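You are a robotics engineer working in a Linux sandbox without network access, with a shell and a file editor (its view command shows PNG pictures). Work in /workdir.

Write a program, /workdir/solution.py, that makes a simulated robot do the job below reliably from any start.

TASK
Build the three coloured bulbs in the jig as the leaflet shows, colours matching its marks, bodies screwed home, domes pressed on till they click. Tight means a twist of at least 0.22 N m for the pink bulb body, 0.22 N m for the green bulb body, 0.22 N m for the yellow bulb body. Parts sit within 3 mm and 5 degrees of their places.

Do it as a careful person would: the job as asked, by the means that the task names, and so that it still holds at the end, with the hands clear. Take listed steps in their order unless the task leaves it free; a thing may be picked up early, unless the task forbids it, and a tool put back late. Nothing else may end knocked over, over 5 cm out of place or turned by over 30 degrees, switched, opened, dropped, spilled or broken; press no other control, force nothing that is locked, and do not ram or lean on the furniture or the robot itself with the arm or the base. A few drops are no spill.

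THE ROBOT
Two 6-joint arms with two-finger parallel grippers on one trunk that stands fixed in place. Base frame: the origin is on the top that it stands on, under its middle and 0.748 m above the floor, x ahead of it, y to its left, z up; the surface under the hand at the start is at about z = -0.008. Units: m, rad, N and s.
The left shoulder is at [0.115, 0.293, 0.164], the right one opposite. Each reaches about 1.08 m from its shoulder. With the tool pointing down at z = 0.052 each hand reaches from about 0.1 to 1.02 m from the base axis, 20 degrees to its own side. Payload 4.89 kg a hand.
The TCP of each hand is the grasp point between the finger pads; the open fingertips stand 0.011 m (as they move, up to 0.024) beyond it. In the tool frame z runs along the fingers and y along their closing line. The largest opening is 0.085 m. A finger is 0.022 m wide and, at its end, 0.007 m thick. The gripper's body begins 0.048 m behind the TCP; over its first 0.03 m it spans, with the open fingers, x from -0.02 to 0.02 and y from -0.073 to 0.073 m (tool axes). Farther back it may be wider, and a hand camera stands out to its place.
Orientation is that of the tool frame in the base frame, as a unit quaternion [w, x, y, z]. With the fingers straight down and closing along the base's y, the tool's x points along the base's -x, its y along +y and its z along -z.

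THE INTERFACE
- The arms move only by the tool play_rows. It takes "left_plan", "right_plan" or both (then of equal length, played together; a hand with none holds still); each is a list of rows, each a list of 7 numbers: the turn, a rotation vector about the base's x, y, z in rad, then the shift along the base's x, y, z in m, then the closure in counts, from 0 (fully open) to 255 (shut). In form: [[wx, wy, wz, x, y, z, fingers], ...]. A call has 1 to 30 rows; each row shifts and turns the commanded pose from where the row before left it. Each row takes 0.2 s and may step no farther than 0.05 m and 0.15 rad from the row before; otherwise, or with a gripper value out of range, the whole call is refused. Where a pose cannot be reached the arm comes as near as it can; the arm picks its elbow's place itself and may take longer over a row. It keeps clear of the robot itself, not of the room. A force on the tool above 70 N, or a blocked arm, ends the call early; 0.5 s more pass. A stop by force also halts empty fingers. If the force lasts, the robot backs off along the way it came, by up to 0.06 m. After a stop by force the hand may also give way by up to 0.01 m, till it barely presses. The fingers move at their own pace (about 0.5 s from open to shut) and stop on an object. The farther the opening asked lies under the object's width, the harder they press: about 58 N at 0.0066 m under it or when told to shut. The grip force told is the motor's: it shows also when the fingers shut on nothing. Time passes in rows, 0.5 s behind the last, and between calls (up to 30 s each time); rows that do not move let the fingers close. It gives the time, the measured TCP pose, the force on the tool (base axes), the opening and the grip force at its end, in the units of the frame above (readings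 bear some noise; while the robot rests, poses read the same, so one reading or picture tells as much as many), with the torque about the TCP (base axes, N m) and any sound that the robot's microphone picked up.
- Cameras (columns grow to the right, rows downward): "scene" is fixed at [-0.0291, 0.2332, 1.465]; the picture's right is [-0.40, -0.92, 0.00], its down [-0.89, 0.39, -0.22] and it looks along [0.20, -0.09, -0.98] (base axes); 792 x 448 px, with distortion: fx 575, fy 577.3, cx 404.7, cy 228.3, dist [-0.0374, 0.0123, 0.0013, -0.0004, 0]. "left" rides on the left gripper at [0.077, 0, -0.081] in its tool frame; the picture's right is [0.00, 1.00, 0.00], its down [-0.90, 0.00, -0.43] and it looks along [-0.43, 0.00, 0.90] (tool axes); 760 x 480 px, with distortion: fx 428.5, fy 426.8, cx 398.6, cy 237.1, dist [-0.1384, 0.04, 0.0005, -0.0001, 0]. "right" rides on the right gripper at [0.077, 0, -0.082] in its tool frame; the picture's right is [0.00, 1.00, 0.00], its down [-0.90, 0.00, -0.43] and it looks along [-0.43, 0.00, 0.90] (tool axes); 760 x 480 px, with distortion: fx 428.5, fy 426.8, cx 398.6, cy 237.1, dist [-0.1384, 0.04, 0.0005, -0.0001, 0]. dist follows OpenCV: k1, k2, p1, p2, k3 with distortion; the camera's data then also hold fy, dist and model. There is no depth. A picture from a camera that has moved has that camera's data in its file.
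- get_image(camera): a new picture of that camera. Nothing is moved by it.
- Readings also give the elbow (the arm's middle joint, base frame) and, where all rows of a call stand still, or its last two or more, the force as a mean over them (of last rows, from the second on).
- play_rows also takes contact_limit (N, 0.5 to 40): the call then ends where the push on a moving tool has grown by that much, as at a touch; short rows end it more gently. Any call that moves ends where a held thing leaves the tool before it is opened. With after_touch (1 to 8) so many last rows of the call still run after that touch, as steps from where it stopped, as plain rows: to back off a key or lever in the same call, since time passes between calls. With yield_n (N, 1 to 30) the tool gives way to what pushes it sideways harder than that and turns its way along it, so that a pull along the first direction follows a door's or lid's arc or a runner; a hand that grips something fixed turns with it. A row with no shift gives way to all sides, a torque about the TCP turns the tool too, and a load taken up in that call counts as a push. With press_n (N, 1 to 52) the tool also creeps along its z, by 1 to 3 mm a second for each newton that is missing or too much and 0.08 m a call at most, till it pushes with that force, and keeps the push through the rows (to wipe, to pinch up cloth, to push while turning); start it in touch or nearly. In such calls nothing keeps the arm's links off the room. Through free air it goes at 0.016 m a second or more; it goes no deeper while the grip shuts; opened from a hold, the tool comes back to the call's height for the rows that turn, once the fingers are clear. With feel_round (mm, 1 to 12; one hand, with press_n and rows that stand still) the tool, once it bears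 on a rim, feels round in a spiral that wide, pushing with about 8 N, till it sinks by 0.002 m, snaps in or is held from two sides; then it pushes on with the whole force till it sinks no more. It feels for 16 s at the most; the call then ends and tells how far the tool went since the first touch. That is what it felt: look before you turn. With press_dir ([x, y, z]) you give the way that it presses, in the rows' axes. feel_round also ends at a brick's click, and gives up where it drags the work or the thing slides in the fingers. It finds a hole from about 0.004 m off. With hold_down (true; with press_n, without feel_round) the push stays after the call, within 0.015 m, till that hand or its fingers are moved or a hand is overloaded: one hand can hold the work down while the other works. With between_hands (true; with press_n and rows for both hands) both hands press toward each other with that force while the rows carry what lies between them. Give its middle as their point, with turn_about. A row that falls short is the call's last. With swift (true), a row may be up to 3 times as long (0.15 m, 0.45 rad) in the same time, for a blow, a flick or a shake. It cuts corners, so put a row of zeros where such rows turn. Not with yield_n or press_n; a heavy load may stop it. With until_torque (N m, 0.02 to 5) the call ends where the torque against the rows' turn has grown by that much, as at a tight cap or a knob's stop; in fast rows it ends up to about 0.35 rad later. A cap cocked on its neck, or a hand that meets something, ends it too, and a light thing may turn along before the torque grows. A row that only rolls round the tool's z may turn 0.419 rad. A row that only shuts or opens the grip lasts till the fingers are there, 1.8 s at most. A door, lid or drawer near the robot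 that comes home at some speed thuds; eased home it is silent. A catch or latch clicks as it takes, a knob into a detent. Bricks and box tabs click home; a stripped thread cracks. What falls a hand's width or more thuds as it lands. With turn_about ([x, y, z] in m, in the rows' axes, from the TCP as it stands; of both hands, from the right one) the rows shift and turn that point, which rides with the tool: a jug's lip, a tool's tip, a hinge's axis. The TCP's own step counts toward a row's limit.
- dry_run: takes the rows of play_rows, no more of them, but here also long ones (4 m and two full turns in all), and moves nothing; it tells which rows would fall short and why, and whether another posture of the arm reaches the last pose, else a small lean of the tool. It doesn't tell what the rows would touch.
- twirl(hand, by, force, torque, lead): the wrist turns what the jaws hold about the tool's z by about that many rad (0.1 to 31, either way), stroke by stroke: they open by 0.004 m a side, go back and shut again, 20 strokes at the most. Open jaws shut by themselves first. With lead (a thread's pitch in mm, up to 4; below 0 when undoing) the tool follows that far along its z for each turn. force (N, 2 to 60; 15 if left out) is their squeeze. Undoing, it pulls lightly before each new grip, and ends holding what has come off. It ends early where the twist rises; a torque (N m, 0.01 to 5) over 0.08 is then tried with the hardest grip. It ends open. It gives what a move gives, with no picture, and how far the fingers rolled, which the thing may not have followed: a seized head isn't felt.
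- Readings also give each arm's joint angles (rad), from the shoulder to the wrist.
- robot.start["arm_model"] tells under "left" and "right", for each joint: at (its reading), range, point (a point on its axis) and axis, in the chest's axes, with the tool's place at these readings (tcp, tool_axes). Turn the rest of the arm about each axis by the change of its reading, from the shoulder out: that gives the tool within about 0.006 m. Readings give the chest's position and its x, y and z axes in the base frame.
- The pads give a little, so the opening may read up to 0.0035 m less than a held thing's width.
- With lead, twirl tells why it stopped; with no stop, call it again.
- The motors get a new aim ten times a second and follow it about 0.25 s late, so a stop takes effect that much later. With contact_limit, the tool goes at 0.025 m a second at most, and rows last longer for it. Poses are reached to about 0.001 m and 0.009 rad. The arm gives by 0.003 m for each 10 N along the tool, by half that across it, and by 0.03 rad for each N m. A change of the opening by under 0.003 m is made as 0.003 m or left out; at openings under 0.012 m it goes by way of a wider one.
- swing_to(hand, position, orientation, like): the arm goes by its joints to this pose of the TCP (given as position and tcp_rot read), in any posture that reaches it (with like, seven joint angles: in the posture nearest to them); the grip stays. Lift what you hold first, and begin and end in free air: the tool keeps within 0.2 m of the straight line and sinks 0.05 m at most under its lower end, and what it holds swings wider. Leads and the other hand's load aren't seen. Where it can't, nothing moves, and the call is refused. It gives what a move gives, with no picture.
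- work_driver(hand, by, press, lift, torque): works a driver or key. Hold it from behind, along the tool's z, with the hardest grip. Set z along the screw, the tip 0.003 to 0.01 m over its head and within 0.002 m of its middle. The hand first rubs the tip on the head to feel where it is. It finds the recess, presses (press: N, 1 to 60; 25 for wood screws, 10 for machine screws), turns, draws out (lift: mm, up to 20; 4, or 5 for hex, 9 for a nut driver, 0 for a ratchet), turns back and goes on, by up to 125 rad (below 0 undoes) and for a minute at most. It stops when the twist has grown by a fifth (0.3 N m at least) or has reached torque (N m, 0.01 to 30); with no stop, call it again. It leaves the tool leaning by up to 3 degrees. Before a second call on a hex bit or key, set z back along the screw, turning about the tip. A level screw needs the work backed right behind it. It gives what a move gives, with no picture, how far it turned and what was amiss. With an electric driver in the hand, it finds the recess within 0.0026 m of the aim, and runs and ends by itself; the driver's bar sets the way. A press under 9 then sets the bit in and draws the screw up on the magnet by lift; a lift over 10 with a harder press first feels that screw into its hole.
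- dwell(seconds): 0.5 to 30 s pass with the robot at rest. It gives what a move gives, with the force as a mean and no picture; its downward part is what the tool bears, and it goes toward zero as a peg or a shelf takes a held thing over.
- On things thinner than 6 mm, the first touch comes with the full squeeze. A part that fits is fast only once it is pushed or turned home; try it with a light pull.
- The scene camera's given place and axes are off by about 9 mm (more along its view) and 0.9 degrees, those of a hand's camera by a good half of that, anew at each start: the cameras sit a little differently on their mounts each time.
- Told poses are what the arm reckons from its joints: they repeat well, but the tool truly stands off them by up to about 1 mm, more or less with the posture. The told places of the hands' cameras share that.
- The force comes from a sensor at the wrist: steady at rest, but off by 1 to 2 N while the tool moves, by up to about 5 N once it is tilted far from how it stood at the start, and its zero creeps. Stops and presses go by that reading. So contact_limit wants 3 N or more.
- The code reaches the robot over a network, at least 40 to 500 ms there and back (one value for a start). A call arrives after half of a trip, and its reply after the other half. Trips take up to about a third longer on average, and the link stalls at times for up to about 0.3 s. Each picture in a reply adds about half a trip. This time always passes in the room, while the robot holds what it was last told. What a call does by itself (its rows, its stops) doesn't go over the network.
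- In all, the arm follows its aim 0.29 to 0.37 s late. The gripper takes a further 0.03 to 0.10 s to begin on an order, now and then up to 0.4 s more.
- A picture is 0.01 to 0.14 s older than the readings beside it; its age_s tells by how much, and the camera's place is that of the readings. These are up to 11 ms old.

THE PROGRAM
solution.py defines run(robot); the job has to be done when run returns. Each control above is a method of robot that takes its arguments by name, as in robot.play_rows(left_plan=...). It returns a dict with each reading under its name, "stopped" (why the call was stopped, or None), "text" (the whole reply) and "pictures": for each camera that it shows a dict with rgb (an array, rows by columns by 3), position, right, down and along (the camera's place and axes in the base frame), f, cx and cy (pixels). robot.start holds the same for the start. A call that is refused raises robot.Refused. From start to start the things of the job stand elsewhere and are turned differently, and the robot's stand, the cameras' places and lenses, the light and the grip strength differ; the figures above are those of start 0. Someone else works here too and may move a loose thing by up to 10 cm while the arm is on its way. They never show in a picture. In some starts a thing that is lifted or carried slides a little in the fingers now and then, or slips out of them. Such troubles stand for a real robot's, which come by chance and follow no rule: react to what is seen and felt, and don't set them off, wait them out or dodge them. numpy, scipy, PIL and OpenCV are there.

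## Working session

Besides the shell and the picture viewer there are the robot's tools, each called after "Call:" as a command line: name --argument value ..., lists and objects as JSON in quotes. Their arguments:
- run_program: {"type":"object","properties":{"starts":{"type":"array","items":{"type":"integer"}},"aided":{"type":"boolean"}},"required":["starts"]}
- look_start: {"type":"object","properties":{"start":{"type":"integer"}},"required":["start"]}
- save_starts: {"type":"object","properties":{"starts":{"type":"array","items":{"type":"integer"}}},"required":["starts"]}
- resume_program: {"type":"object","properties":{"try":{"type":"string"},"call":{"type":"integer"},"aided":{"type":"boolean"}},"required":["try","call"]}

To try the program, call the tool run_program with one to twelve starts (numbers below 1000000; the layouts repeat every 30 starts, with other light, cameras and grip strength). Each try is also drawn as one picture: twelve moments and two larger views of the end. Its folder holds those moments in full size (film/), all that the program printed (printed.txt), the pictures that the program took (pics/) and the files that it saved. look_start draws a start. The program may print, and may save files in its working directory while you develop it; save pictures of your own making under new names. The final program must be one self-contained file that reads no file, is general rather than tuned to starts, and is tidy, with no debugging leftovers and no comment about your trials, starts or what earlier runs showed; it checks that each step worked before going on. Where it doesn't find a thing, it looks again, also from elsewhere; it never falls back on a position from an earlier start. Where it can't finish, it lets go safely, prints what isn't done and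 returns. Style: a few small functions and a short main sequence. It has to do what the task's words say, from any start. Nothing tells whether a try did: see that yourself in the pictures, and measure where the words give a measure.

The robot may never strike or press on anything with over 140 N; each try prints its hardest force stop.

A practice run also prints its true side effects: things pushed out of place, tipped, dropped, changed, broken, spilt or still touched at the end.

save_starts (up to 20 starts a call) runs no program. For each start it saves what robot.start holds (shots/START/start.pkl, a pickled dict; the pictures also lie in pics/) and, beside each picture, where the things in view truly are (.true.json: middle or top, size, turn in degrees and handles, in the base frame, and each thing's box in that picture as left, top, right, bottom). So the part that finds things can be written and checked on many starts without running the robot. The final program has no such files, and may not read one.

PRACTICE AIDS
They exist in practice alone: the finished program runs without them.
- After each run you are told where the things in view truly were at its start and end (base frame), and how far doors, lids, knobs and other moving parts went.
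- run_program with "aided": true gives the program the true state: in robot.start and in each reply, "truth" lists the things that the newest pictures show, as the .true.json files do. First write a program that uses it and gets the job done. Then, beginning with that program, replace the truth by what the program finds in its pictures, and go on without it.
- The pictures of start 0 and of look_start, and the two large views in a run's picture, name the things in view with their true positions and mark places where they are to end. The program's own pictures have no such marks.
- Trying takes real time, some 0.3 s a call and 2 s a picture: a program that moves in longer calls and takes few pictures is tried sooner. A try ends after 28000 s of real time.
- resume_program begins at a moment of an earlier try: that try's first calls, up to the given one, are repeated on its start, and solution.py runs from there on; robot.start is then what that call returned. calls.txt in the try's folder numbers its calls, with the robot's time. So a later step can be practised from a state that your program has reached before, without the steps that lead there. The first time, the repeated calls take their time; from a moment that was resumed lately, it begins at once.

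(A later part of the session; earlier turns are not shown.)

View /workdir/runs/041_start129/film.png

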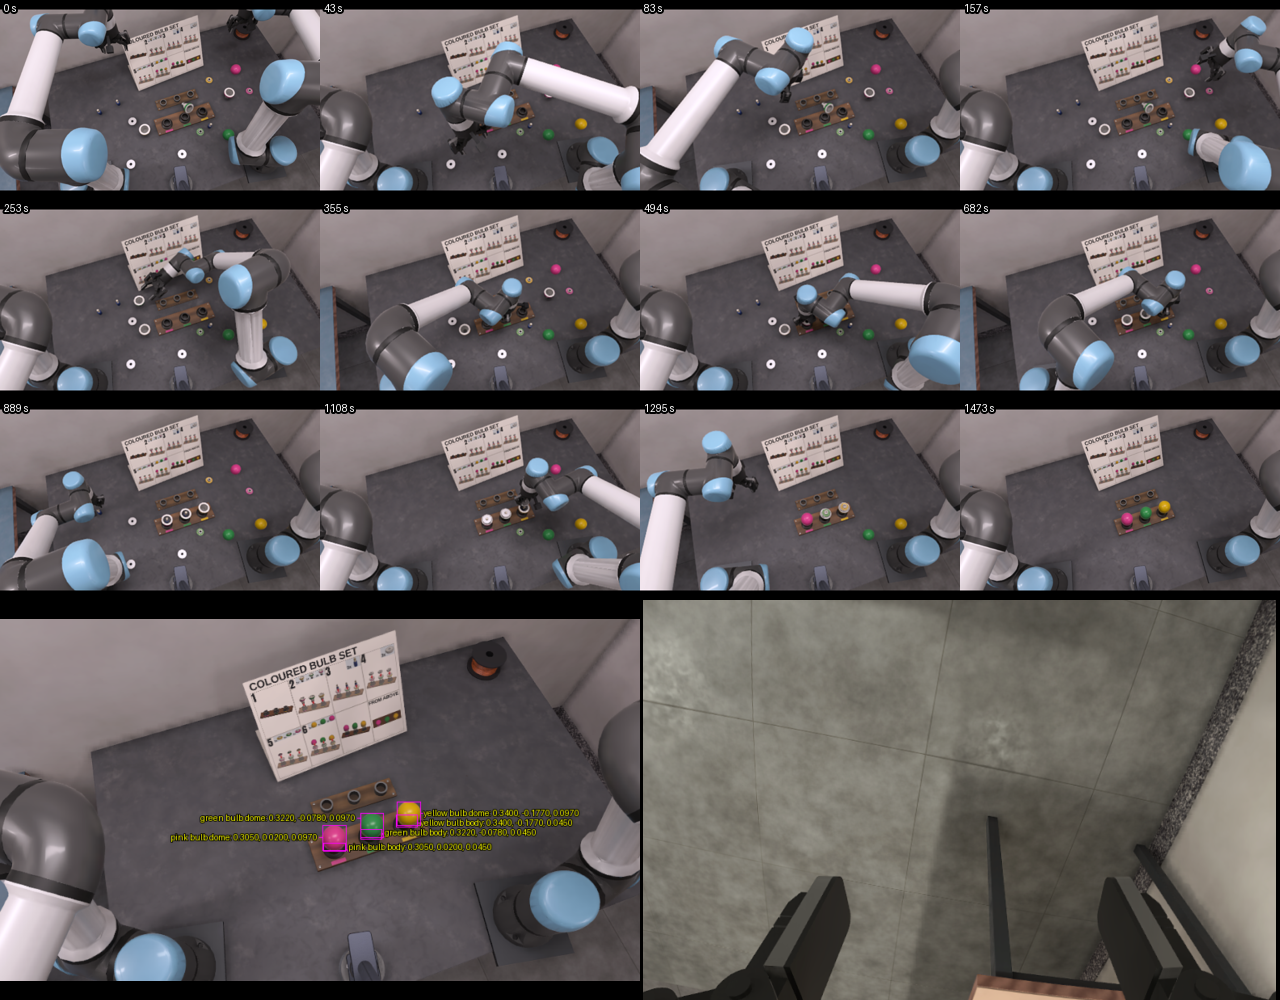

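Call:
run_program --starts '[136,137,138,139,140,141,142,143]' --aided false

```text
start 136: the program ran to its end; ended at 1776 s after 1132 calls; force stops 0; side effects: none; picture: runs/042_start136/film.png
truly, at the start (base frame, m): bulb driver middle [0.233, 0.003, 0.02], turned -14.0 degrees; heat sink middle [0.263, 0.194, 0.001], turned -91.0 degrees; pink light disc middle [0.045, -0.264, 0.0], turned -128.0 degrees; bulb driver middle [0.398, 0.235, 0.02], turned -113.0 degrees; heat sink middle [0.475, 0.073, 0.001], turned 162.0 degrees; green light disc middle [0.188, -0.168, 0.0], turned 172.0 degrees; bulb driver middle [0.548, 0.228, 0.02], turned -23.0 degrees; heat sink middle [0.503, 0.154, 0.001], turned -157.0 degrees; yellow light disc middle [0.209, -0.47, 0.0], turned 144.0 degrees; pink bulb body middle [0.409, -0.312, 0.025], turned 164.0 degrees; pink bulb dome middle [0.32, -0.316, 0.015], turned -101.0 degrees; green bulb body middle [0.346, -0.199, 0.025], turned 110.0 degrees; green bulb dome middle [0.329, -0.493, 0.015], turned 40.0 degrees; yellow bulb body middle [0.15, -0.045, 0.025], turned -1.0 degrees; yellow bulb dome middle [0.219, -0.261, 0.015], turned -33.0 degrees; leaflet middle [0.653, -0.173, 0.126], turned -85.0 degrees
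truly, at the end (base frame, m): pink bulb body middle [0.309, 0.024, 0.047], turned 29.0 degrees; pink bulb dome middle [0.309, 0.024, 0.099], turned -81.0 degrees; green bulb body middle [0.299, -0.076, 0.047], turned -40.0 degrees; green bulb dome middle [0.299, -0.076, 0.099], turned 115.0 degrees; yellow bulb body middle [0.289, -0.175, 0.047], turned 172.0 degrees; yellow bulb dome middle [0.289, -0.175, 0.099], turned 179.0 degrees
Trying again: the yellow bulb body is not where it was.
Trying again: the pink bulb dome slipped out of the right hand.
Trying again: the pink bulb dome is not where it was.
Trying again: the left fingers did not close on the part.
The pink bulb is built.
The green bulb is built.
The yellow bulb is built.

start 137: the program ran to its end; ended at 1571 s after 1101 calls; force stops 0; side effects: none; picture: runs/042_start137/film.png
truly, at the start (base frame, m): bulb driver middle [0.413, 0.342, 0.021], turned -54.0 degrees; heat sink middle [0.146, -0.024, 0.002], turned -77.0 degrees; pink light disc middle [0.223, -0.048, 0.0], turned 21.0 degrees; bulb driver middle [0.544, 0.191, 0.021], turned -52.0 degrees; heat sink middle [0.56, 0.339, 0.002], turned 147.0 degrees; green light disc middle [0.442, -0.178, 0.0], turned 172.0 degrees; bulb driver middle [0.538, 0.273, 0.021], turned -113.0 degrees; heat sink middle [0.394, 0.236, 0.002], turned -116.0 degrees; yellow light disc middle [0.28, -0.199, 0.0], turned -138.0 degrees; pink bulb body middle [0.521, 0.074, 0.013], turned 151.0 degrees; pink bulb dome middle [0.391, -0.415, 0.015], turned 97.0 degrees; green bulb body middle [0.36, -0.222, 0.025], turned -83.0 degrees; green bulb dome middle [0.414, -0.326, 0.015], turned -126.0 degrees; yellow bulb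 body middle [0.203, 0.055, 0.025], turned -112.0 degrees; yellow bulb dome middle [0.139, -0.177, 0.015], turned -35.0 degrees; leaflet middle [0.702, 0.054, 0.127], turned -100.0 degrees
truly, at the end (base frame, m): pink bulb body middle [0.339, 0.111, 0.047], turned -42.0 degrees; pink bulb dome middle [0.339, 0.111, 0.099], turned -158.0 degrees; green bulb body middle [0.325, 0.012, 0.047], turned 127.0 degrees; green bulb dome middle [0.325, 0.012, 0.099], turned -81.0 degrees; yellow bulb body middle [0.31, -0.087, 0.047], turned 67.0 degrees; yellow bulb dome middle [0.31, -0.087, 0.099], turned -5.0 degrees
The pink bulb is built.
The green bulb is built.
The yellow bulb is built.

start 138: the program ran to its end; ended at 1280 s after 1065 calls; force stops 0; side effects: none; picture: runs/042_start138/film.png
truly, at the start (base frame, m): bulb driver middle [0.546, 0.378, 0.023], turned 97.0 degrees; heat sink middle [0.355, 0.305, 0.004], turned -106.0 degrees; pink light disc middle [0.395, -0.349, 0.002], turned -51.0 degrees; bulb driver middle [0.487, 0.331, 0.023], turned -115.0 degrees; heat sink middle [0.407, 0.205, 0.004], turned -13.0 degrees; green light disc middle [0.325, -0.217, 0.002], turned 92.0 degrees; bulb driver middle [0.39, 0.425, 0.023], turned -73.0 degrees; heat sink middle [0.433, 0.319, 0.004], turned -95.0 degrees; yellow light disc middle [0.125, 0.011, 0.002], turned 131.0 degrees; pink bulb body middle [0.516, -0.216, 0.027], turned 76.0 degrees; pink bulb dome middle [0.199, -0.212, 0.017], turned -163.0 degrees; green bulb body middle [0.432, -0.152, 0.027], turned -15.0 degrees; green bulb dome middle [0.122, -0.125, 0.017], turned 88.0 degrees; yellow bulb body middle [0.214, 0.195, 0.027], turned 29.0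 degrees; yellow bulb dome middle [0.083, -0.277, 0.017], turned 123.0 degrees; leaflet middle [0.675, 0.042, 0.129], turned -108.0 degrees
truly, at the end (base frame, m): pink bulb body middle [0.334, 0.182, 0.049], turned -59.0 degrees; pink bulb dome middle [0.334, 0.182, 0.101], turned -118.0 degrees; green bulb body middle [0.318, 0.083, 0.049], turned -165.0 degrees; green bulb dome middle [0.318, 0.083, 0.101], turned 89.0 degrees; yellow bulb body middle [0.303, -0.016, 0.049], turned -166.0 degrees; yellow bulb dome middle [0.303, -0.016, 0.101], turned 152.0 degrees
The pink bulb is built.
The green bulb is built.
The yellow bulb is built.

start 139: the program ran to its end; ended at 1230 s after 1102 calls; force stops 0; side effects: none; picture: runs/042_start139/film.png
truly, at the start (base frame, m): bulb driver middle [0.118, 0.111, 0.02], turned -28.0 degrees; heat sink middle [0.253, 0.258, 0.001], turned -113.0 degrees; pink light disc middle [0.272, -0.334, -0.001], turned 55.0 degrees; bulb driver middle [0.272, 0.454, 0.02], turned 143.0 degrees; heat sink middle [0.457, 0.287, 0.001], turned -89.0 degrees; green light disc middle [0.086, 0.054, -0.001], turned 28.0 degrees; bulb driver middle [0.198, 0.151, 0.02], turned -86.0 degrees; heat sink middle [0.355, 0.337, 0.001], turned 141.0 degrees; yellow light disc middle [0.167, -0.236, -0.001], turned -36.0 degrees; pink bulb body middle [0.458, 0.209, 0.024], turned 177.0 degrees; pink bulb dome middle [0.424, -0.272, 0.014], turned -31.0 degrees; green bulb body middle [0.175, 0.012, 0.024], turned 159.0 degrees; green bulb dome middle [0.359, -0.378, 0.014], turned -27.0 degrees; yellow bulb body middle [0.401, 0.442, 0.024], turned 30.0 degrees; yellow bulb dome middle [0.285,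 -0.191, 0.014], turned 119.0 degrees; leaflet middle [0.627, -0.028, 0.126], turned -93.0 degrees
truly, at the end (base frame, m): bulb driver middle [0.285, 0.038, 0.068], turned -13.0 degrees; bulb driver middle [0.283, -0.062, 0.068], turned 68.0 degrees; heat sink middle [0.285, 0.038, 0.079], turned -134.0 degrees; green light disc middle [0.284, 0.038, 0.092], turned 24.0 degrees; heat sink middle [0.283, -0.062, 0.079], turned 81.0 degrees; yellow light disc middle [0.283, -0.062, 0.092], turned -18.0 degrees; pink bulb body middle [0.286, 0.138, 0.046], turned -18.0 degrees; pink bulb dome middle [0.286, 0.138, 0.098], turned 28.0 degrees; green bulb body middle [0.284, 0.038, 0.046], turned -35.0 degrees; green bulb dome middle [0.284, 0.038, 0.098], turned 32.0 degrees; yellow bulb body middle [0.283, -0.062, 0.046], turned 135.0 degrees; yellow bulb dome middle [0.283, -0.062, 0.098], turned 150.0 degrees
The pink bulb is built.
The green bulb is built.
The yellow bulb is built.

start 140: the program ran to its end; ended at 1211 s after 1056 calls; force stops 0; side effects: none; picture: runs/042_start140/film.png
truly, at the start (base frame, m): bulb driver middle [0.247, 0.253, 0.019], turned 177.0 degrees; heat sink middle [0.308, 0.356, 0.0], turned -33.0 degrees; pink light disc middle [-0.038, -0.174, -0.001], turned -167.0 degrees; bulb driver middle [0.472, 0.049, 0.019], turned -47.0 degrees; heat sink middle [0.344, 0.142, 0.0], turned 20.0 degrees; green light disc middle [0.362, -0.326, -0.001], turned -157.0 degrees; bulb driver middle [0.25, 0.17, 0.019], turned 142.0 degrees; heat sink middle [0.421, 0.26, 0.0], turned -161.0 degrees; yellow light disc middle [-0.075, -0.441, -0.001], turned 180.0 degrees; pink bulb body middle [0.403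, -0.251, 0.024], turned -161.0 degrees; pink bulb dome middle [0.455, -0.15, 0.014], turned 119.0 degrees; green bulb body middle [0.14, 0.054, 0.024], turned 75.0 degrees; green bulb dome middle [0.344, -0.44, 0.014], turned 32.0 degrees; yellow bulb body middle [0.158, 0.231, 0.024], turned 57.0 degrees; yellow bulb dome middle [0.254, -0.37, 0.014], turned -141.0 degrees; leaflet middle [0.644, -0.14, 0.125], turned -95.0 degrees
truly, at the end (base frame, m): pink bulb body middle [0.292, 0.023, 0.046], turned 64.0 degrees; pink bulb dome middle [0.292, 0.023, 0.098], turned 164.0 degrees; green bulb body middle [0.271, -0.075, 0.046], turned -119.0 degrees; green bulb dome middle [0.271, -0.075, 0.098], turned 107.0 degrees; yellow bulb body middle [0.25, -0.173, 0.046], turned -168.0 degrees; yellow bulb dome middle [0.25, -0.173, 0.098], turned -140.0 degrees
The pink bulb is built.
The green bulb is built.
The yellow bulb is built.

start 141: the program ran to its end; ended at 1318 s after 1112 calls; force stops 0; side effects: none; picture: runs/042_start141/film.png
truly, at the start (base frame, m): bulb driver middle [0.164, -0.088, 0.022], turned -180.0 degrees; heat sink middle [0.228, 0.254, 0.003], turned 162.0 degrees; pink light disc middle [0.189, -0.151, 0.002], turned 166.0 degrees; bulb driver middle [0.514, -0.001, 0.022], turned 42.0 degrees; heat sink middle [0.36, 0.236, 0.003], turned -160.0 degrees; green light disc middle [0.087, -0.227, 0.002], turned -128.0 degrees; bulb driver middle [0.355, -0.011, 0.022], turned 137.0 degrees; heat sink middle [0.114, -0.036, 0.003], turned 162.0 degrees; yellow light disc middle [0.385, -0.34, 0.002], turned -158.0 degrees; pink bulb body middle [0.341, 0.072, 0.027], turned -151.0 degrees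; pink bulb dome middle [0.391, -0.5, 0.017], turned 113.0 degrees; green bulb dome middle [0.3, -0.381, 0.017], turned 84.0 degrees; yellow bulb body middle [0.473, -0.072, 0.027], turned -13.0 degrees; leaflet middle [0.597, -0.274, 0.128], turned -100.0 degrees; flex spool middle [0.572, -0.762, 0.026], turned -59.0 degrees
truly, at the end (base frame, m): pink bulb body middle [0.284, -0.02, 0.049], turned 15.0 degrees; pink bulb dome middle [0.284, -0.02, 0.101], turned -172.0 degrees; green bulb body middle [0.264, -0.118, 0.049], turned 97.0 degrees; green bulb dome middle [0.264, -0.118, 0.101], turned 84.0 degrees; yellow bulb body middle [0.244, -0.216, 0.049], turned 153.0 degrees; yellow bulb dome middle [0.244, -0.216, 0.101], turned -166.0 degrees
The pink bulb is built.
The green bulb is built.
The yellow bulb is built.

start 142: the program ran to its end; ended at 1260 s after 1117 calls; force stops 0; side effects: none; picture: runs/042_start142/film.png
truly, at the start (base frame, m): bulb driver middle [0.327, 0.05, 0.024], turned 36.0 degrees; heat sink middle [0.396, 0.032, 0.005], turned 85.0 degrees; pink light disc middle [0.125, -0.212, 0.004], turned 31.0 degrees; bulb driver middle [0.102, -0.089, 0.024], turned 38.0 degrees; heat sink middle [0.484, -0.025, 0.005], turned -48.0 degrees; green light disc middle [0.397, -0.26, 0.004], turned -78.0 degrees; bulb driver middle [0.387, 0.219, 0.024], turned -161.0 degrees; yellow light disc middle [0.453, -0.417, 0.004], turned 122.0 degrees; pink bulb body middle [0.212, -0.199, 0.029], turned -116.0 degrees; pink bulb dome middle [0.273, -0.566, 0.019], turned 152.0 degrees; green bulb body middle [0.599, -0.4, 0.029], turned 34.0 degrees; green bulb dome middle [0.413, -0.625, 0.019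], turned 40.0 degrees; yellow bulb body middle [0.305, -0.367, 0.029], turned 37.0 degrees; yellow bulb dome middle [0.175, -0.65, 0.019], turned -157.0 degrees; leaflet middle [0.648, -0.084, 0.13], turned -81.0 degrees
truly, at the end (base frame, m): bulb driver middle [0.302, -0.075, 0.072], turned 21.0 degrees; heat sink middle [0.302, -0.075, 0.083], turned 70.0 degrees; pink light disc middle [0.302, -0.075, 0.097], turned 62.0 degrees; heat sink middle [0.315, -0.174, 0.083], turned -63.0 degrees; green light disc middle [0.316, -0.175, 0.097], turned 84.0 degrees; pink bulb body middle [0.302, -0.075, 0.051], turned 82.0 degrees; pink bulb dome middle [0.302, -0.075, 0.103], turned -134.0 degrees; green bulb body middle [0.315, -0.174, 0.051], turned -131.0 degrees; green bulb dome middle [0.315, -0.174, 0.103], turned 115.0 degrees; yellow bulb body middle [0.329, -0.273, 0.051], turned -144.0 degrees; yellow bulb dome middle [0.329, -0.273, 0.103], turned -112.0 degrees
The pink bulb is built.
The green bulb is built.
The yellow bulb is built.

start 143: the program ran to its end; ended at 1588 s after 1394 calls; force stops 0; side effects: none; picture: runs/042_start143/film.png
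truly, at the start (base frame, m): bulb driver middle [0.198, -0.038, 0.019], turned -105.0 degrees; heat sink middle [0.439, 0.136, 0.0], turned -17.0 degrees; pink light disc middle [0.155, -0.361, -0.002], turned 74.0 degrees; bulb driver middle [0.203, 0.259, 0.019], turned -167.0 degrees; heat sink middle [0.348, 0.176, 0.0], turned -32.0 degrees; green light disc middle [0.196, -0.441, -0.002], turned 121.0 degrees; bulb driver middle [0.288, 0.436, 0.019], turned -99.0 degrees; heat sink middle [0.104, 0.019, 0.0], turned 141.0 degrees; yellow light disc middle [0.272, -0.381, -0.002], turned 3.0 degrees; pink bulb body middle [0.347, 0.036, 0.016], turned -107.0 degrees; pink bulb dome middle [0.057, -0.281, 0.013], turned -117.0 degrees; green bulb body middle [0.373, -0.226, 0.023], turned 93.0 degrees; green bulb dome middle [0.262, -0.276, 0.013], turned 86.0 degrees; yellow bulb body middle [0.286, 0.281, 0.023], turned -1.0 degrees; yellow bulb dome middle [0.088, -0.077, 0.013], turned -130.0 degrees; leaflet middle [0.657, 0.036, 0.125], turned -103.0 degrees
truly, at the end (base frame, m): heat sink middle [0.265, -0.12, 0.078], turned -18.0 degrees; yellow light disc middle [0.265, -0.12, 0.091], turned 3.0 degrees; pink bulb body middle [0.289, 0.079, 0.045], turned 73.0 degrees; pink bulb dome middle [0.289, 0.079, 0.097], turned -58.0 degrees; green bulb body middle [0.277, -0.021, 0.045], turned -58.0 degrees; green bulb dome middle [0.277, -0.021, 0.097], turned 101.0 degrees; yellow bulb body middle [0.265, -0.12, 0.045], turned 119.0 degrees; yellow bulb dome middle [0.265, -0.12, 0.097], turned -160.0 degrees
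The pink bulb is built.
The green bulb is built.
The yellow bulb is built.
```

```bash
cd /workdir && ls runs/042_start136/film | tr '\n' ' '
cat > t_ends.py <<'E'
import glob,cv2,numpy as np,sys
ims=[]
for d in sorted(sum([glob.glob(f'runs/{a}_*') for a in sys.argv[1:]],[])):
    fs=[f for f in sorted(glob.glob(d+'/film/*'))][:12]
    a,b=cv2.imread(fs[0]),cv2.imread(fs[-1])
    m=cv2.resize(cv2.addWeighted(a,.35,b,.65,0),(440,248),interpolation=cv2.INTER_AREA)
    cv2.putText(m,d.split('start')[1],(4,18),0,.6,(0,255,255),2); ims.append(m)
while len(ims)%4: ims.append(ims[0]*0)
cv2.imwrite('tmp/s.png',np.vstack([np.hstack(ims[i:i+4]) for i in range(0,len(ims),4)]))
E
python - 041 042 < t_ends.py
```

```text
00_0s.png 01_54s.png 02_96s.png 03_166s.png 04_282s.png 05_431s.png 06_597s.png 07_823s.png 08_1015s.png 09_1248s.png 10_1459s.png 11_1776s.png 
```

View /workdir/tmp/s.png

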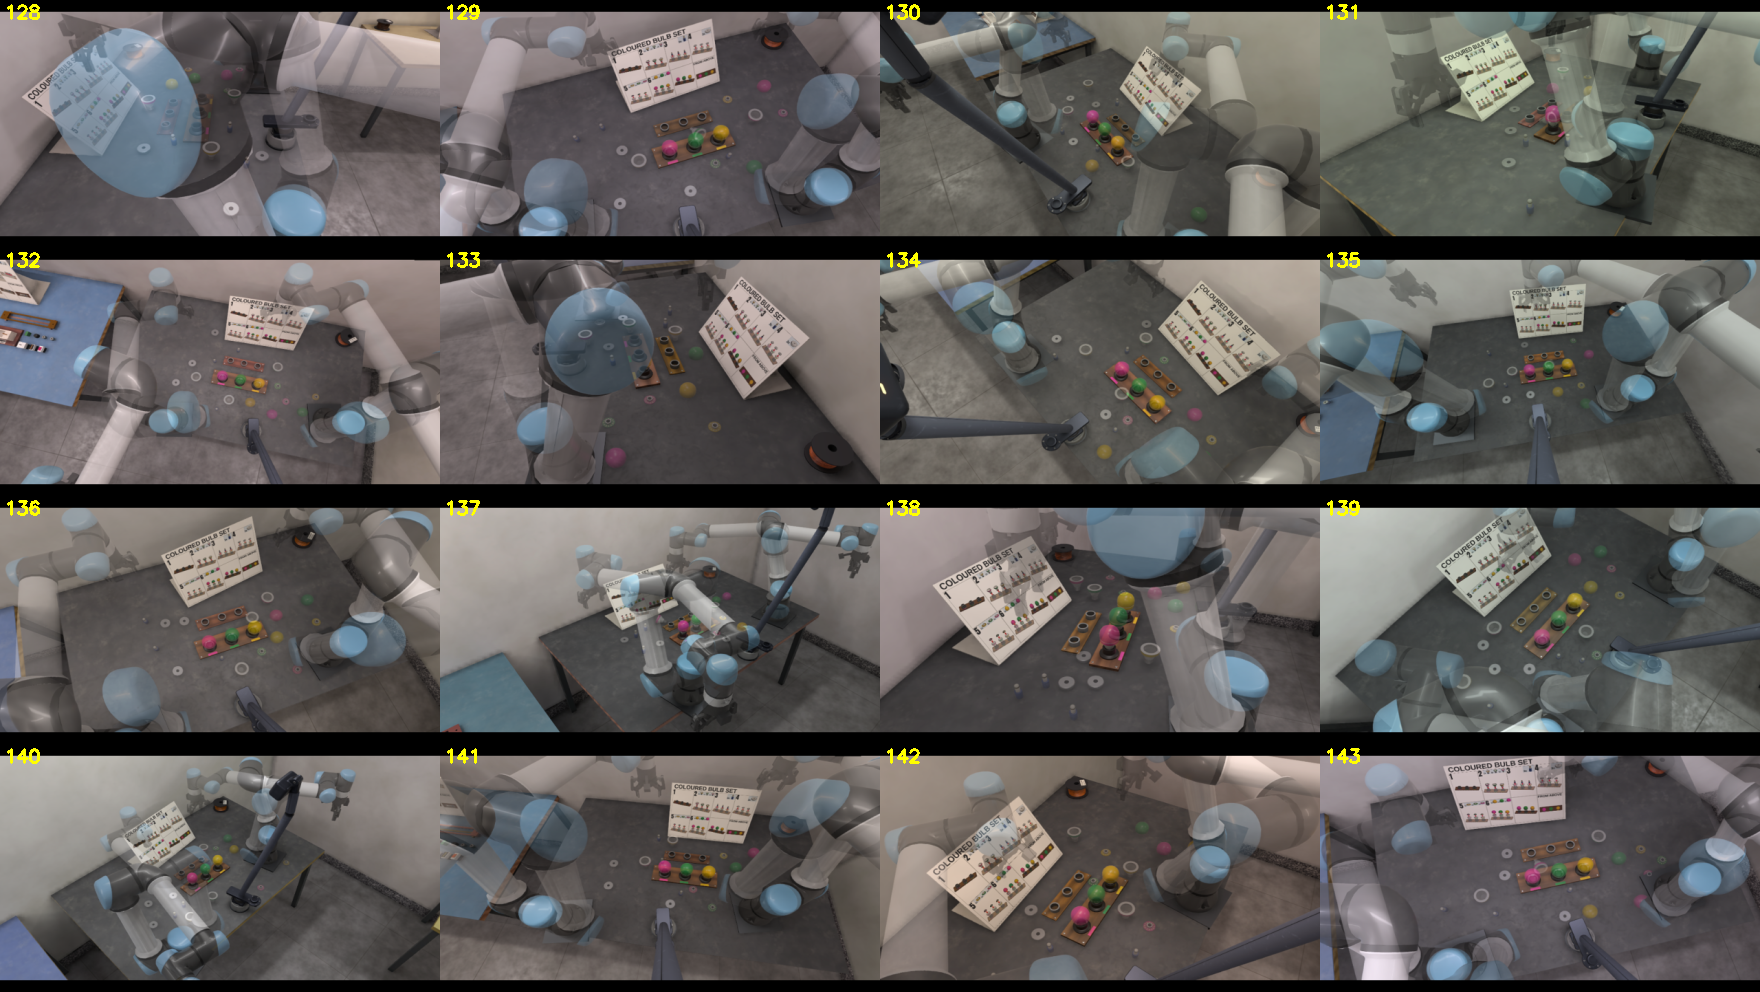

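Call:
run_program --starts '[144,145,146,147,148,149,150]' --aided false

```text
start 144: the program ran to its end; ended at 1560 s after 1283 calls; force stops 0; side effects: none; picture: runs/043_start144/film.png
truly, at the start (base frame, m): bulb driver middle [0.295, 0.254, 0.019], turned -53.0 degrees; heat sink middle [0.193, -0.094, 0.0], turned -35.0 degrees; pink light disc middle [0.181, -0.365, -0.001], turned -47.0 degrees; bulb driver middle [0.465, -0.216, 0.019], turned -47.0 degrees; heat sink middle [0.253, 0.064, 0.0], turned 176.0 degrees; green light disc middle [0.156, -0.555, -0.001], turned -28.0 degrees; bulb driver middle [0.213, 0.295, 0.019], turned -77.0 degrees; heat sink middle [0.503, -0.006, 0.0], turned 3.0 degrees; yellow light disc middle [0.293, -0.558, -0.001], turned -3.0 degrees; pink bulb body middle [0.129, -0.215, 0.024], turned 15.0 degrees; pink bulb dome middle [0.339, -0.39, 0.014], turned -169.0 degrees; green bulb body middle [0.45, -0.301, 0.024], turned 180.0 degrees; green bulb dome middle [0.024, -0.208, 0.014], turned -161.0 degrees; yellow bulb body middle [0.114, 0.003, 0.024], turned 106.0 degrees; yellow bulb dome middle [0.375, -0.517, 0.014], turned -93.0 degrees; leaflet middle [0.645, -0.101, 0.125], turned -93.0 degrees
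truly, at the end (base frame, m): bulb driver middle [0.244, -0.242, 0.067], turned -137.0 degrees; heat sink middle [0.244, -0.242, 0.078], turned -12.0 degrees; yellow light disc middle [0.244, -0.242, 0.092], turned 73.0 degrees; pink bulb body middle [0.267, -0.043, 0.046], turned -135.0 degrees; pink bulb dome middle [0.267, -0.043, 0.098], turned -109.0 degrees; green bulb body middle [0.256, -0.143, 0.046], turned 30.0 degrees; green bulb dome middle [0.256, -0.143, 0.098], turned -146.0 degrees; yellow bulb body middle [0.244, -0.242, 0.046], turned 15.0 degrees; yellow bulb dome middle [0.244, -0.242, 0.098], turned -32.0 degrees
Trying again: the green light disc is not where it was.
The pink bulb is built.
The green bulb is built.
The yellow bulb is built.

start 145: the program ran to its end; ended at 1343 s after 1108 calls; force stops 0; side effects: none; picture: runs/043_start145/film.png
truly, at the start (base frame, m): bulb driver middle [0.333, 0.243, 0.021], turned 116.0 degrees; heat sink middle [0.528, 0.094, 0.002], turned 146.0 degrees; pink light disc middle [0.496, -0.366, 0.001], turned -160.0 degrees; bulb driver middle [0.246, 0.227, 0.021], turned 108.0 degrees; heat sink middle [0.201, 0.43, 0.002], turned 36.0 degrees; green light disc middle [0.2, 0.032, 0.001], turned 15.0 degrees; bulb driver middle [0.38, 0.275, 0.021], turned -117.0 degrees; heat sink middle [0.426, 0.371, 0.002], turned 60.0 degrees; yellow light disc middle [0.55, -0.216, 0.001], turned -149.0 degrees; pink bulb body middle [0.309, 0.316, 0.026], turned 119.0 degrees; pink bulb dome middle [0.45, -0.174, 0.016], turned 31.0 degrees; green bulb body middle [0.469, 0.233, 0.026], turned -172.0 degrees; green bulb dome middle [0.236, -0.264, 0.016], turned -141.0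 degrees; yellow bulb body middle [0.403, 0.045, 0.026], turned -31.0 degrees; yellow bulb dome middle [0.114, -0.073, 0.016], turned -65.0 degrees; leaflet middle [0.675, 0.053, 0.127], turned -99.0 degrees
truly, at the end (base frame, m): heat sink middle [0.313, -0.067, 0.08], turned -9.0 degrees; yellow light disc middle [0.314, -0.067, 0.094], turned -134.0 degrees; pink bulb body middle [0.337, 0.131, 0.048], turned -91.0 degrees; pink bulb dome middle [0.337, 0.131, 0.1], turned 60.0 degrees; green bulb body middle [0.325, 0.032, 0.048], turned -23.0 degrees; green bulb dome middle [0.325, 0.032, 0.1], turned -125.0 degrees; yellow bulb body middle [0.313, -0.067, 0.048], turned 119.0 degrees; yellow bulb dome middle [0.313, -0.067, 0.1], turned -94.0 degrees
The pink bulb is built.
The green bulb is built.
The yellow bulb is built.

start 146: the program ran to its end; ended at 1361 s after 1102 calls; force stops 0; side effects: none; picture: runs/043_start146/film.png
truly, at the start (base frame, m): bulb driver middle [0.229, 0.135, 0.022], turned 90.0 degrees; heat sink middle [0.308, 0.323, 0.003], turned -97.0 degrees; pink light disc middle [0.307, -0.346, 0.001], turned -78.0 degrees; bulb driver middle [0.241, 0.421, 0.022], turned -35.0 degrees; heat sink middle [0.49, 0.258, 0.003], turned 100.0 degrees; green light disc middle [0.137, 0.134, 0.001], turned 39.0 degrees; bulb driver middle [0.235, 0.379, 0.022], turned -99.0 degrees; heat sink middle [0.098, 0.245, 0.003], turned -133.0 degrees; yellow light disc middle [0.02, -0.249, 0.001], turned -155.0 degrees; pink bulb body middle [0.25, 0.065, 0.026], turned -20.0 degrees; pink bulb dome middle [0.466, -0.126, 0.016], turned 44.0 degrees; green bulb body middle [0.228, -0.247, 0.026],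 turned 141.0 degrees; green bulb dome middle [0.154, 0.003, 0.016], turned 50.0 degrees; yellow bulb body middle [0.351, -0.126, 0.026], turned 83.0 degrees; yellow bulb dome middle [0.344, -0.449, 0.016], turned 10.0 degrees; leaflet middle [0.652, -0.078, 0.128], turned -99.0 degrees
truly, at the end (base frame, m): heat sink middle [0.295, -0.064, 0.081], turned -163.0 degrees; yellow light disc middle [0.294, -0.064, 0.094], turned -125.0 degrees; pink bulb body middle [0.316, 0.135, 0.048], turned 175.0 degrees; pink bulb dome middle [0.316, 0.135, 0.101], turned 104.0 degrees; green bulb body middle [0.305, 0.035, 0.048], turned 37.0 degrees; green bulb dome middle [0.305, 0.035, 0.101], turned 140.0 degrees; yellow bulb body middle [0.294, -0.064, 0.048], turned -82.0 degrees; yellow bulb dome middle [0.294, -0.064, 0.101], turned 85.0 degrees
The pink bulb is built.
The green bulb is built.
The yellow bulb is built.

start 147: the program ran to its end; ended at 1643 s after 1085 calls; force stops 0; side effects: none; picture: runs/043_start147/film.png
truly, at the start (base frame, m): bulb driver middle [0.456, 0.324, 0.025], turned -94.0 degrees; heat sink middle [0.318, 0.406, 0.006], turned 33.0 degrees; pink light disc middle [0.159, -0.082, 0.004], turned -81.0 degrees; bulb driver middle [0.118, 0.216, 0.025], turned 58.0 degrees; heat sink middle [0.258, 0.289, 0.006], turned -143.0 degrees; green light disc middle [0.286, -0.338, 0.004], turned -97.0 degrees; bulb driver middle [0.184, 0.283, 0.025], turned 123.0 degrees; heat sink middle [0.221, 0.139, 0.006], turned 116.0 degrees; yellow light disc middle [0.417, -0.196, 0.004], turned -146.0 degrees; pink bulb body middle [0.239, -0.168, 0.029], turned -120.0 degrees; pink bulb dome middle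 [0.55, -0.294, 0.019], turned -61.0 degrees; green bulb body middle [0.174, -0.004, 0.029], turned -170.0 degrees; green bulb dome middle [0.13, -0.253, 0.019], turned -119.0 degrees; yellow bulb body middle [0.524, -0.072, 0.029], turned 55.0 degrees; yellow bulb dome middle [0.435, -0.287, 0.019], turned 161.0 degrees; leaflet middle [0.699, 0.008, 0.131], turned -88.0 degrees
truly, at the end (base frame, m): bulb driver middle [0.3, -0.105, 0.073], turned -154.0 degrees; heat sink middle [0.3, -0.104, 0.084], turned -38.0 degrees; yellow light disc middle [0.3, -0.104, 0.097], turned -161.0 degrees; pink bulb body middle [0.308, 0.095, 0.051], turned 75.0 degrees; pink bulb dome middle [0.308, 0.095, 0.104], turned -16.0 degrees; green bulb body middle [0.304, -0.004, 0.051], turned 25.0 degrees; green bulb dome middle [0.304, -0.004, 0.104], turned -89.0 degrees; yellow bulb body middle [0.3, -0.104, 0.051], turned -125.0 degrees; yellow bulb dome middle [0.3, -0.104, 0.104], turned -168.0 degrees
Trying again: the heat sink slipped out of the right hand.
The pink bulb is built.
The green bulb is built.
The yellow bulb is built.

start 148: the program ran to its end; ended at 1337 s after 1245 calls; force stops 0; side effects: none; picture: runs/043_start148/film.png
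truly, at the start (base frame, m): bulb driver middle [0.098, -0.159, 0.021], turned 126.0 degrees; heat sink middle [0.179, -0.183, 0.002], turned 53.0 degrees; pink light disc middle [0.435, -0.303, 0.0], turned -100.0 degrees; bulb driver middle [0.178, -0.013, 0.021], turned -1.0 degrees; heat sink middle [0.31, 0.246, 0.002], turned 3.0 degrees; green light disc middle [0.064, -0.299, 0.0], turned -61.0 degrees; bulb driver middle [0.37, 0.022, 0.021], turned -37.0 degrees; heat sink middle [0.192, 0.181, 0.002], turned 126.0 degrees; yellow light disc middle [0.232, -0.497, 0.0], turned 83.0 degrees; pink bulb body middle [0.474, -0.144, 0.025], turned 158.0 degrees; pink bulb dome middle [0.183, -0.313, 0.015], turned 117.0 degrees; green bulb body middle [0.419, -0.415, 0.025], turned -143.0 degrees; green bulb dome middle [0.278, -0.602, 0.015], turned 118.0 degrees; yellow bulb body middle [0.229, 0.077, 0.025], turned -170.0 degrees; yellow bulb dome middle [0.542, -0.316, 0.015], turned 125.0 degrees; leaflet middle [0.621, -0.013, 0.127], turned -82.0 degrees
truly, at the end (base frame, m): bulb driver middle [0.293, -0.168, 0.069], turned 96.0 degrees; heat sink middle [0.313, -0.265, 0.08], turned -42.0 degrees; green light disc middle [0.293, -0.168, 0.093], turned -122.0 degrees; heat sink middle [0.292, -0.167, 0.08], turned 96.0 degrees; yellow light disc middle [0.314, -0.266, 0.093], turned 172.0 degrees; pink bulb body middle [0.272, -0.07, 0.047], turned -93.0 degrees; pink bulb dome middle [0.272, -0.07, 0.099], turned 176.0 degrees; green bulb body middle [0.293, -0.168, 0.047], turned 82.0 degrees; green bulb dome middle [0.293, -0.168, 0.099], turned -151.0 degrees; yellow bulb body middle [0.313, -0.266, 0.047], turned -5.0 degrees; yellow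 bulb dome middle [0.313, -0.266, 0.099], turned 124.0 degrees
The pink bulb is built.
The green bulb is built.
The yellow bulb is built.

start 149: the program ran to its end; ended at 1269 s after 1237 calls; force stops 0; side effects: none; picture: runs/043_start149/film.png
truly, at the start (base frame, m): bulb driver middle [0.322, 0.221, 0.02], turned -52.0 degrees; heat sink middle [0.507, -0.086, 0.001], turned -177.0 degrees; pink light disc middle [0.185, -0.214, -0.001], turned -60.0 degrees; bulb driver middle [0.368, -0.033, 0.02], turned 161.0 degrees; heat sink middle [0.395, 0.278, 0.001], turned 29.0 degrees; green light disc middle [0.368, -0.358, -0.001], turned 62.0 degrees; bulb driver middle [0.486, 0.341, 0.02], turned 160.0 degrees; heat sink middle [0.475, 0.216, 0.001], turned -126.0 degrees; yellow light disc middle [0.321, -0.278, -0.001], turned 162.0 degrees; pink bulb body middle [0.234, -0.054, 0.024], turned 59.0 degrees; pink bulb dome middle [0.455, -0.288, 0.015], turned -120.0 degrees; green bulb body middle [0.407, 0.117, 0.024], turned 115.0 degrees; green bulb dome middle [0.369, -0.191, 0.015], turned -135.0 degrees; yellow bulb body middle [0.269, 0.098, 0.024], turned 32.0 degrees; yellow bulb dome middle [0.038, -0.179, 0.015], turned -170.0 degrees; leaflet middle [0.681, -0.058, 0.126], turned -96.0 degrees
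truly, at the end (base frame, m): bulb driver middle [0.33, 0.092, 0.068], turned -67.0 degrees; heat sink middle [0.313, -0.007, 0.079], turned -146.0 degrees; pink light disc middle [0.33, 0.092, 0.093], turned -30.0 degrees; bulb driver middle [0.312, -0.007, 0.068], turned -125.0 degrees; heat sink middle [0.294, -0.105, 0.079], turned -15.0 degrees; green light disc middle [0.313, -0.007, 0.093], turned 111.0 degrees; bulb driver middle [0.294, -0.105, 0.068], turned 100.0 degrees; heat sink middle [0.33, 0.092, 0.079], turned -140.0 degrees; yellow light disc middle [0.295, -0.105, 0.093], turned -170.0 degrees; pink bulb body middle [0.33, 0.092, 0.047], turned -92.0 degrees; pink bulb dome middle [0.33, 0.092, 0.099], turned -75.0 degrees; green bulb body middle [0.313, -0.007, 0.047], turned -94.0 degrees; green bulb dome middle [0.313, -0.007, 0.099], turned -98.0 degrees; yellow bulb body middle [0.295, -0.105, 0.047], turned -46.0 degrees; yellow bulb dome middle [0.295, -0.105, 0.099], turned 147.0 degrees
Trying again: the yellow bulb body is not where it was.
The pink bulb is built.
The green bulb is built.
The yellow bulb is built.

start 150: the program ran to its end; ended at 1211 s after 1078 calls; force stops 0; side effects: none; picture: runs/043_start150/film.png
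truly, at the start (base frame, m): bulb driver middle [0.189, 0.095, 0.019], turned -157.0 degrees; heat sink middle [0.372, 0.377, 0.0], turned 58.0 degrees; pink light disc middle [0.19, -0.172, -0.002], turned 16.0 degrees; bulb driver middle [0.333, 0.45, 0.019], turned 172.0 degrees; heat sink middle [0.51, -0.003, 0.0], turned -33.0 degrees; green light disc middle [0.307, -0.219, -0.002], turned 131.0 degrees; bulb driver middle [0.093, 0.117, 0.019], turned 167.0 degrees; yellow light disc middle [0.199, -0.325, -0.002], turned 7.0 degrees; pink bulb body middle [0.386, 0.06, 0.029], turned -84.0 degrees; pink bulb dome middle [0.49, -0.204, 0.013], turned 168.0 degrees; green bulb body middle [0.158, 0.029, 0.023], turned 157.0 degrees; green bulb dome middle [0.035, -0.179, 0.013], turned 176.0 degrees; yellow bulb body middle [0.492, 0.239, 0.023], turned -120.0 degrees; yellow bulb dome middle [0.414, -0.158, 0.013], turned -77.0 degrees; leaflet middle [0.661, -0.085, 0.125], turned -102.0 degrees
truly, at the end (base frame, m): heat sink middle [0.266, -0.054, 0.078], turned -2.0 degrees; bulb driver middle [0.266, -0.054, 0.067], turned 81.0 degrees; heat sink middle [0.286, 0.043, 0.078], turned -18.0 degrees; green light disc middle [0.286, 0.044, 0.091], turned 160.0 degrees; bulb driver middle [0.285, 0.044, 0.067], turned -178.0 degrees; yellow light disc middle [0.266, -0.054, 0.091], turned 67.0 degrees; pink bulb body middle [0.306, 0.142, 0.045], turned 96.0 degrees; pink bulb dome middle [0.306, 0.142, 0.097], turned -148.0 degrees; green bulb body middle [0.286, 0.044, 0.045], turned -9.0 degrees; green bulb dome middle [0.286, 0.044, 0.097], turned 176.0 degrees; yellow bulb body middle [0.266, -0.054, 0.045], turned 16.0 degrees; yellow bulb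 dome middle [0.266, -0.054, 0.097], turned -137.0 degrees
The pink bulb is built.
The green bulb is built.
The yellow bulb is built.
```

```bash
cd /workdir && python - 043 < t_ends.py; cmp solution.py runs/043_start150/solution.py && cmp solution.py runs/041_start128/solution.py && echo same; grep -nE "open\(|truth|pickle|print\(|start [0-9]" solution.py
```

```text
same
1550:            print(f"Trying again: {trouble}.")
1565:                print(f"Giving up the {colour} bulb: {trouble}.")
1580:        print(f"Not done: the {colour} bulb lacks {', '.join(lacking)}." if lacking else f"The {colour} bulb is built.")
1590:        print(f"Giving up: {trouble}.")
```

View /workdir/tmp/s.png

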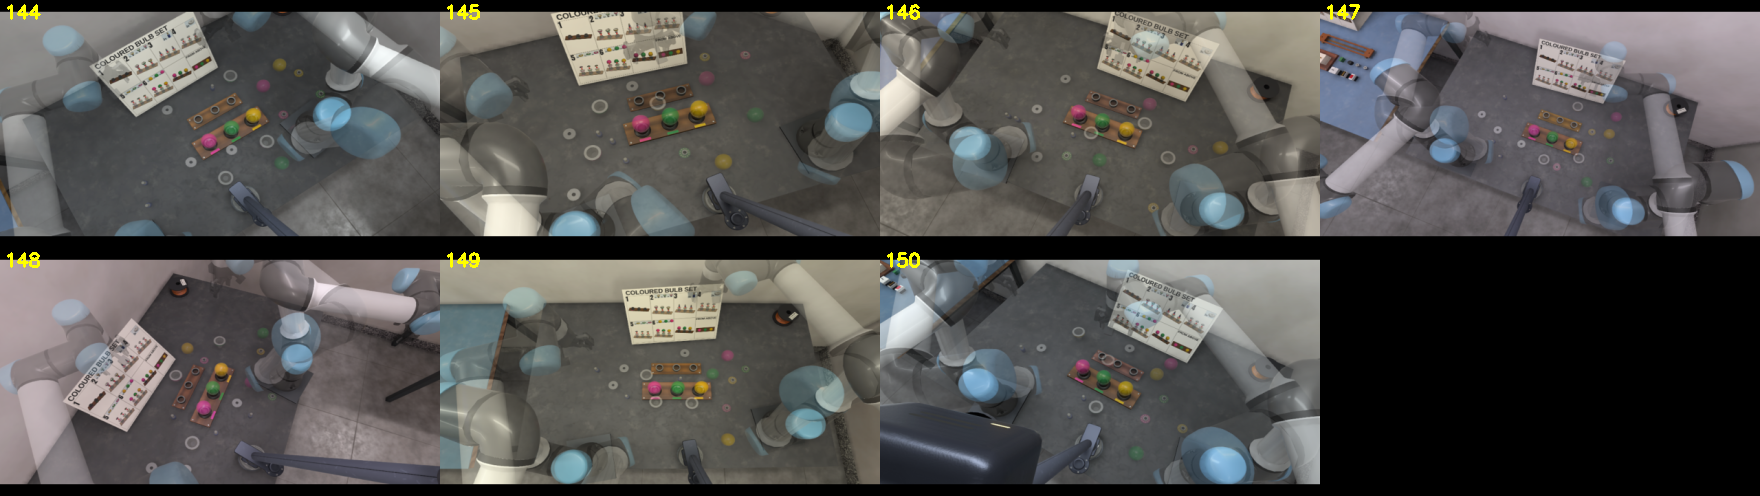

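Call:
run_program --starts '[121]' --aided true

```text
start 121: the program ran to its end; ended at 1458 s after 1265 calls; force stops 0; side effects: none; picture: runs/044_start121/film.png
truly, at the start (base frame, m): bulb driver middle [0.531, 0.182, 0.023], turned -2.0 degrees; heat sink middle [0.216, 0.163, 0.004], turned -90.0 degrees; pink light disc middle [0.219, -0.051, 0.003], turned 107.0 degrees; bulb driver middle [0.447, 0.191, 0.023], turned 24.0 degrees; heat sink middle [0.259, 0.255, 0.004], turned -59.0 degrees; green light disc middle [0.476, -0.217, 0.003], turned -22.0 degrees; bulb driver middle [0.165, 0.089, 0.023], turned -64.0 degrees; heat sink middle [0.528, 0.118, 0.004], turned -40.0 degrees; yellow light disc middle [0.169, -0.356, 0.003], turned -44.0 degrees; pink bulb body middle [0.362, 0.189, 0.028], turned 6.0 degrees; pink bulb dome middle [0.589, -0.288, 0.018], turned -21.0 degrees; green bulb body middle [0.133, -0.009, 0.028], turned -127.0 degrees; green bulb dome middle [0.389, -0.202, 0.018], turned -99.0 degrees; yellow bulb body middle [0.476, -0.026, 0.028], turned -61.0 degrees; yellow bulb dome middle [0.322, -0.442, 0.018], turned -16.0 degrees; leaflet middle [0.704, 0.035, 0.13], turned -84.0 degrees
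truly, at the end (base frame, m): pink bulb body middle [0.314, 0.099, 0.05], turned 171.0 degrees; pink bulb dome middle [0.314, 0.099, 0.102], turned 25.0 degrees; green bulb body middle [0.312, -0.001, 0.05], turned -34.0 degrees; green bulb dome middle [0.312, -0.001, 0.102], turned -58.0 degrees; yellow bulb body middle [0.31, -0.101, 0.05], turned 119.0 degrees; yellow bulb dome middle [0.31, -0.101, 0.102], turned -1.0 degrees
Trying again: the green bulb body is not where it was.
The pink bulb is built.
The green bulb is built.
The yellow bulb is built.
```

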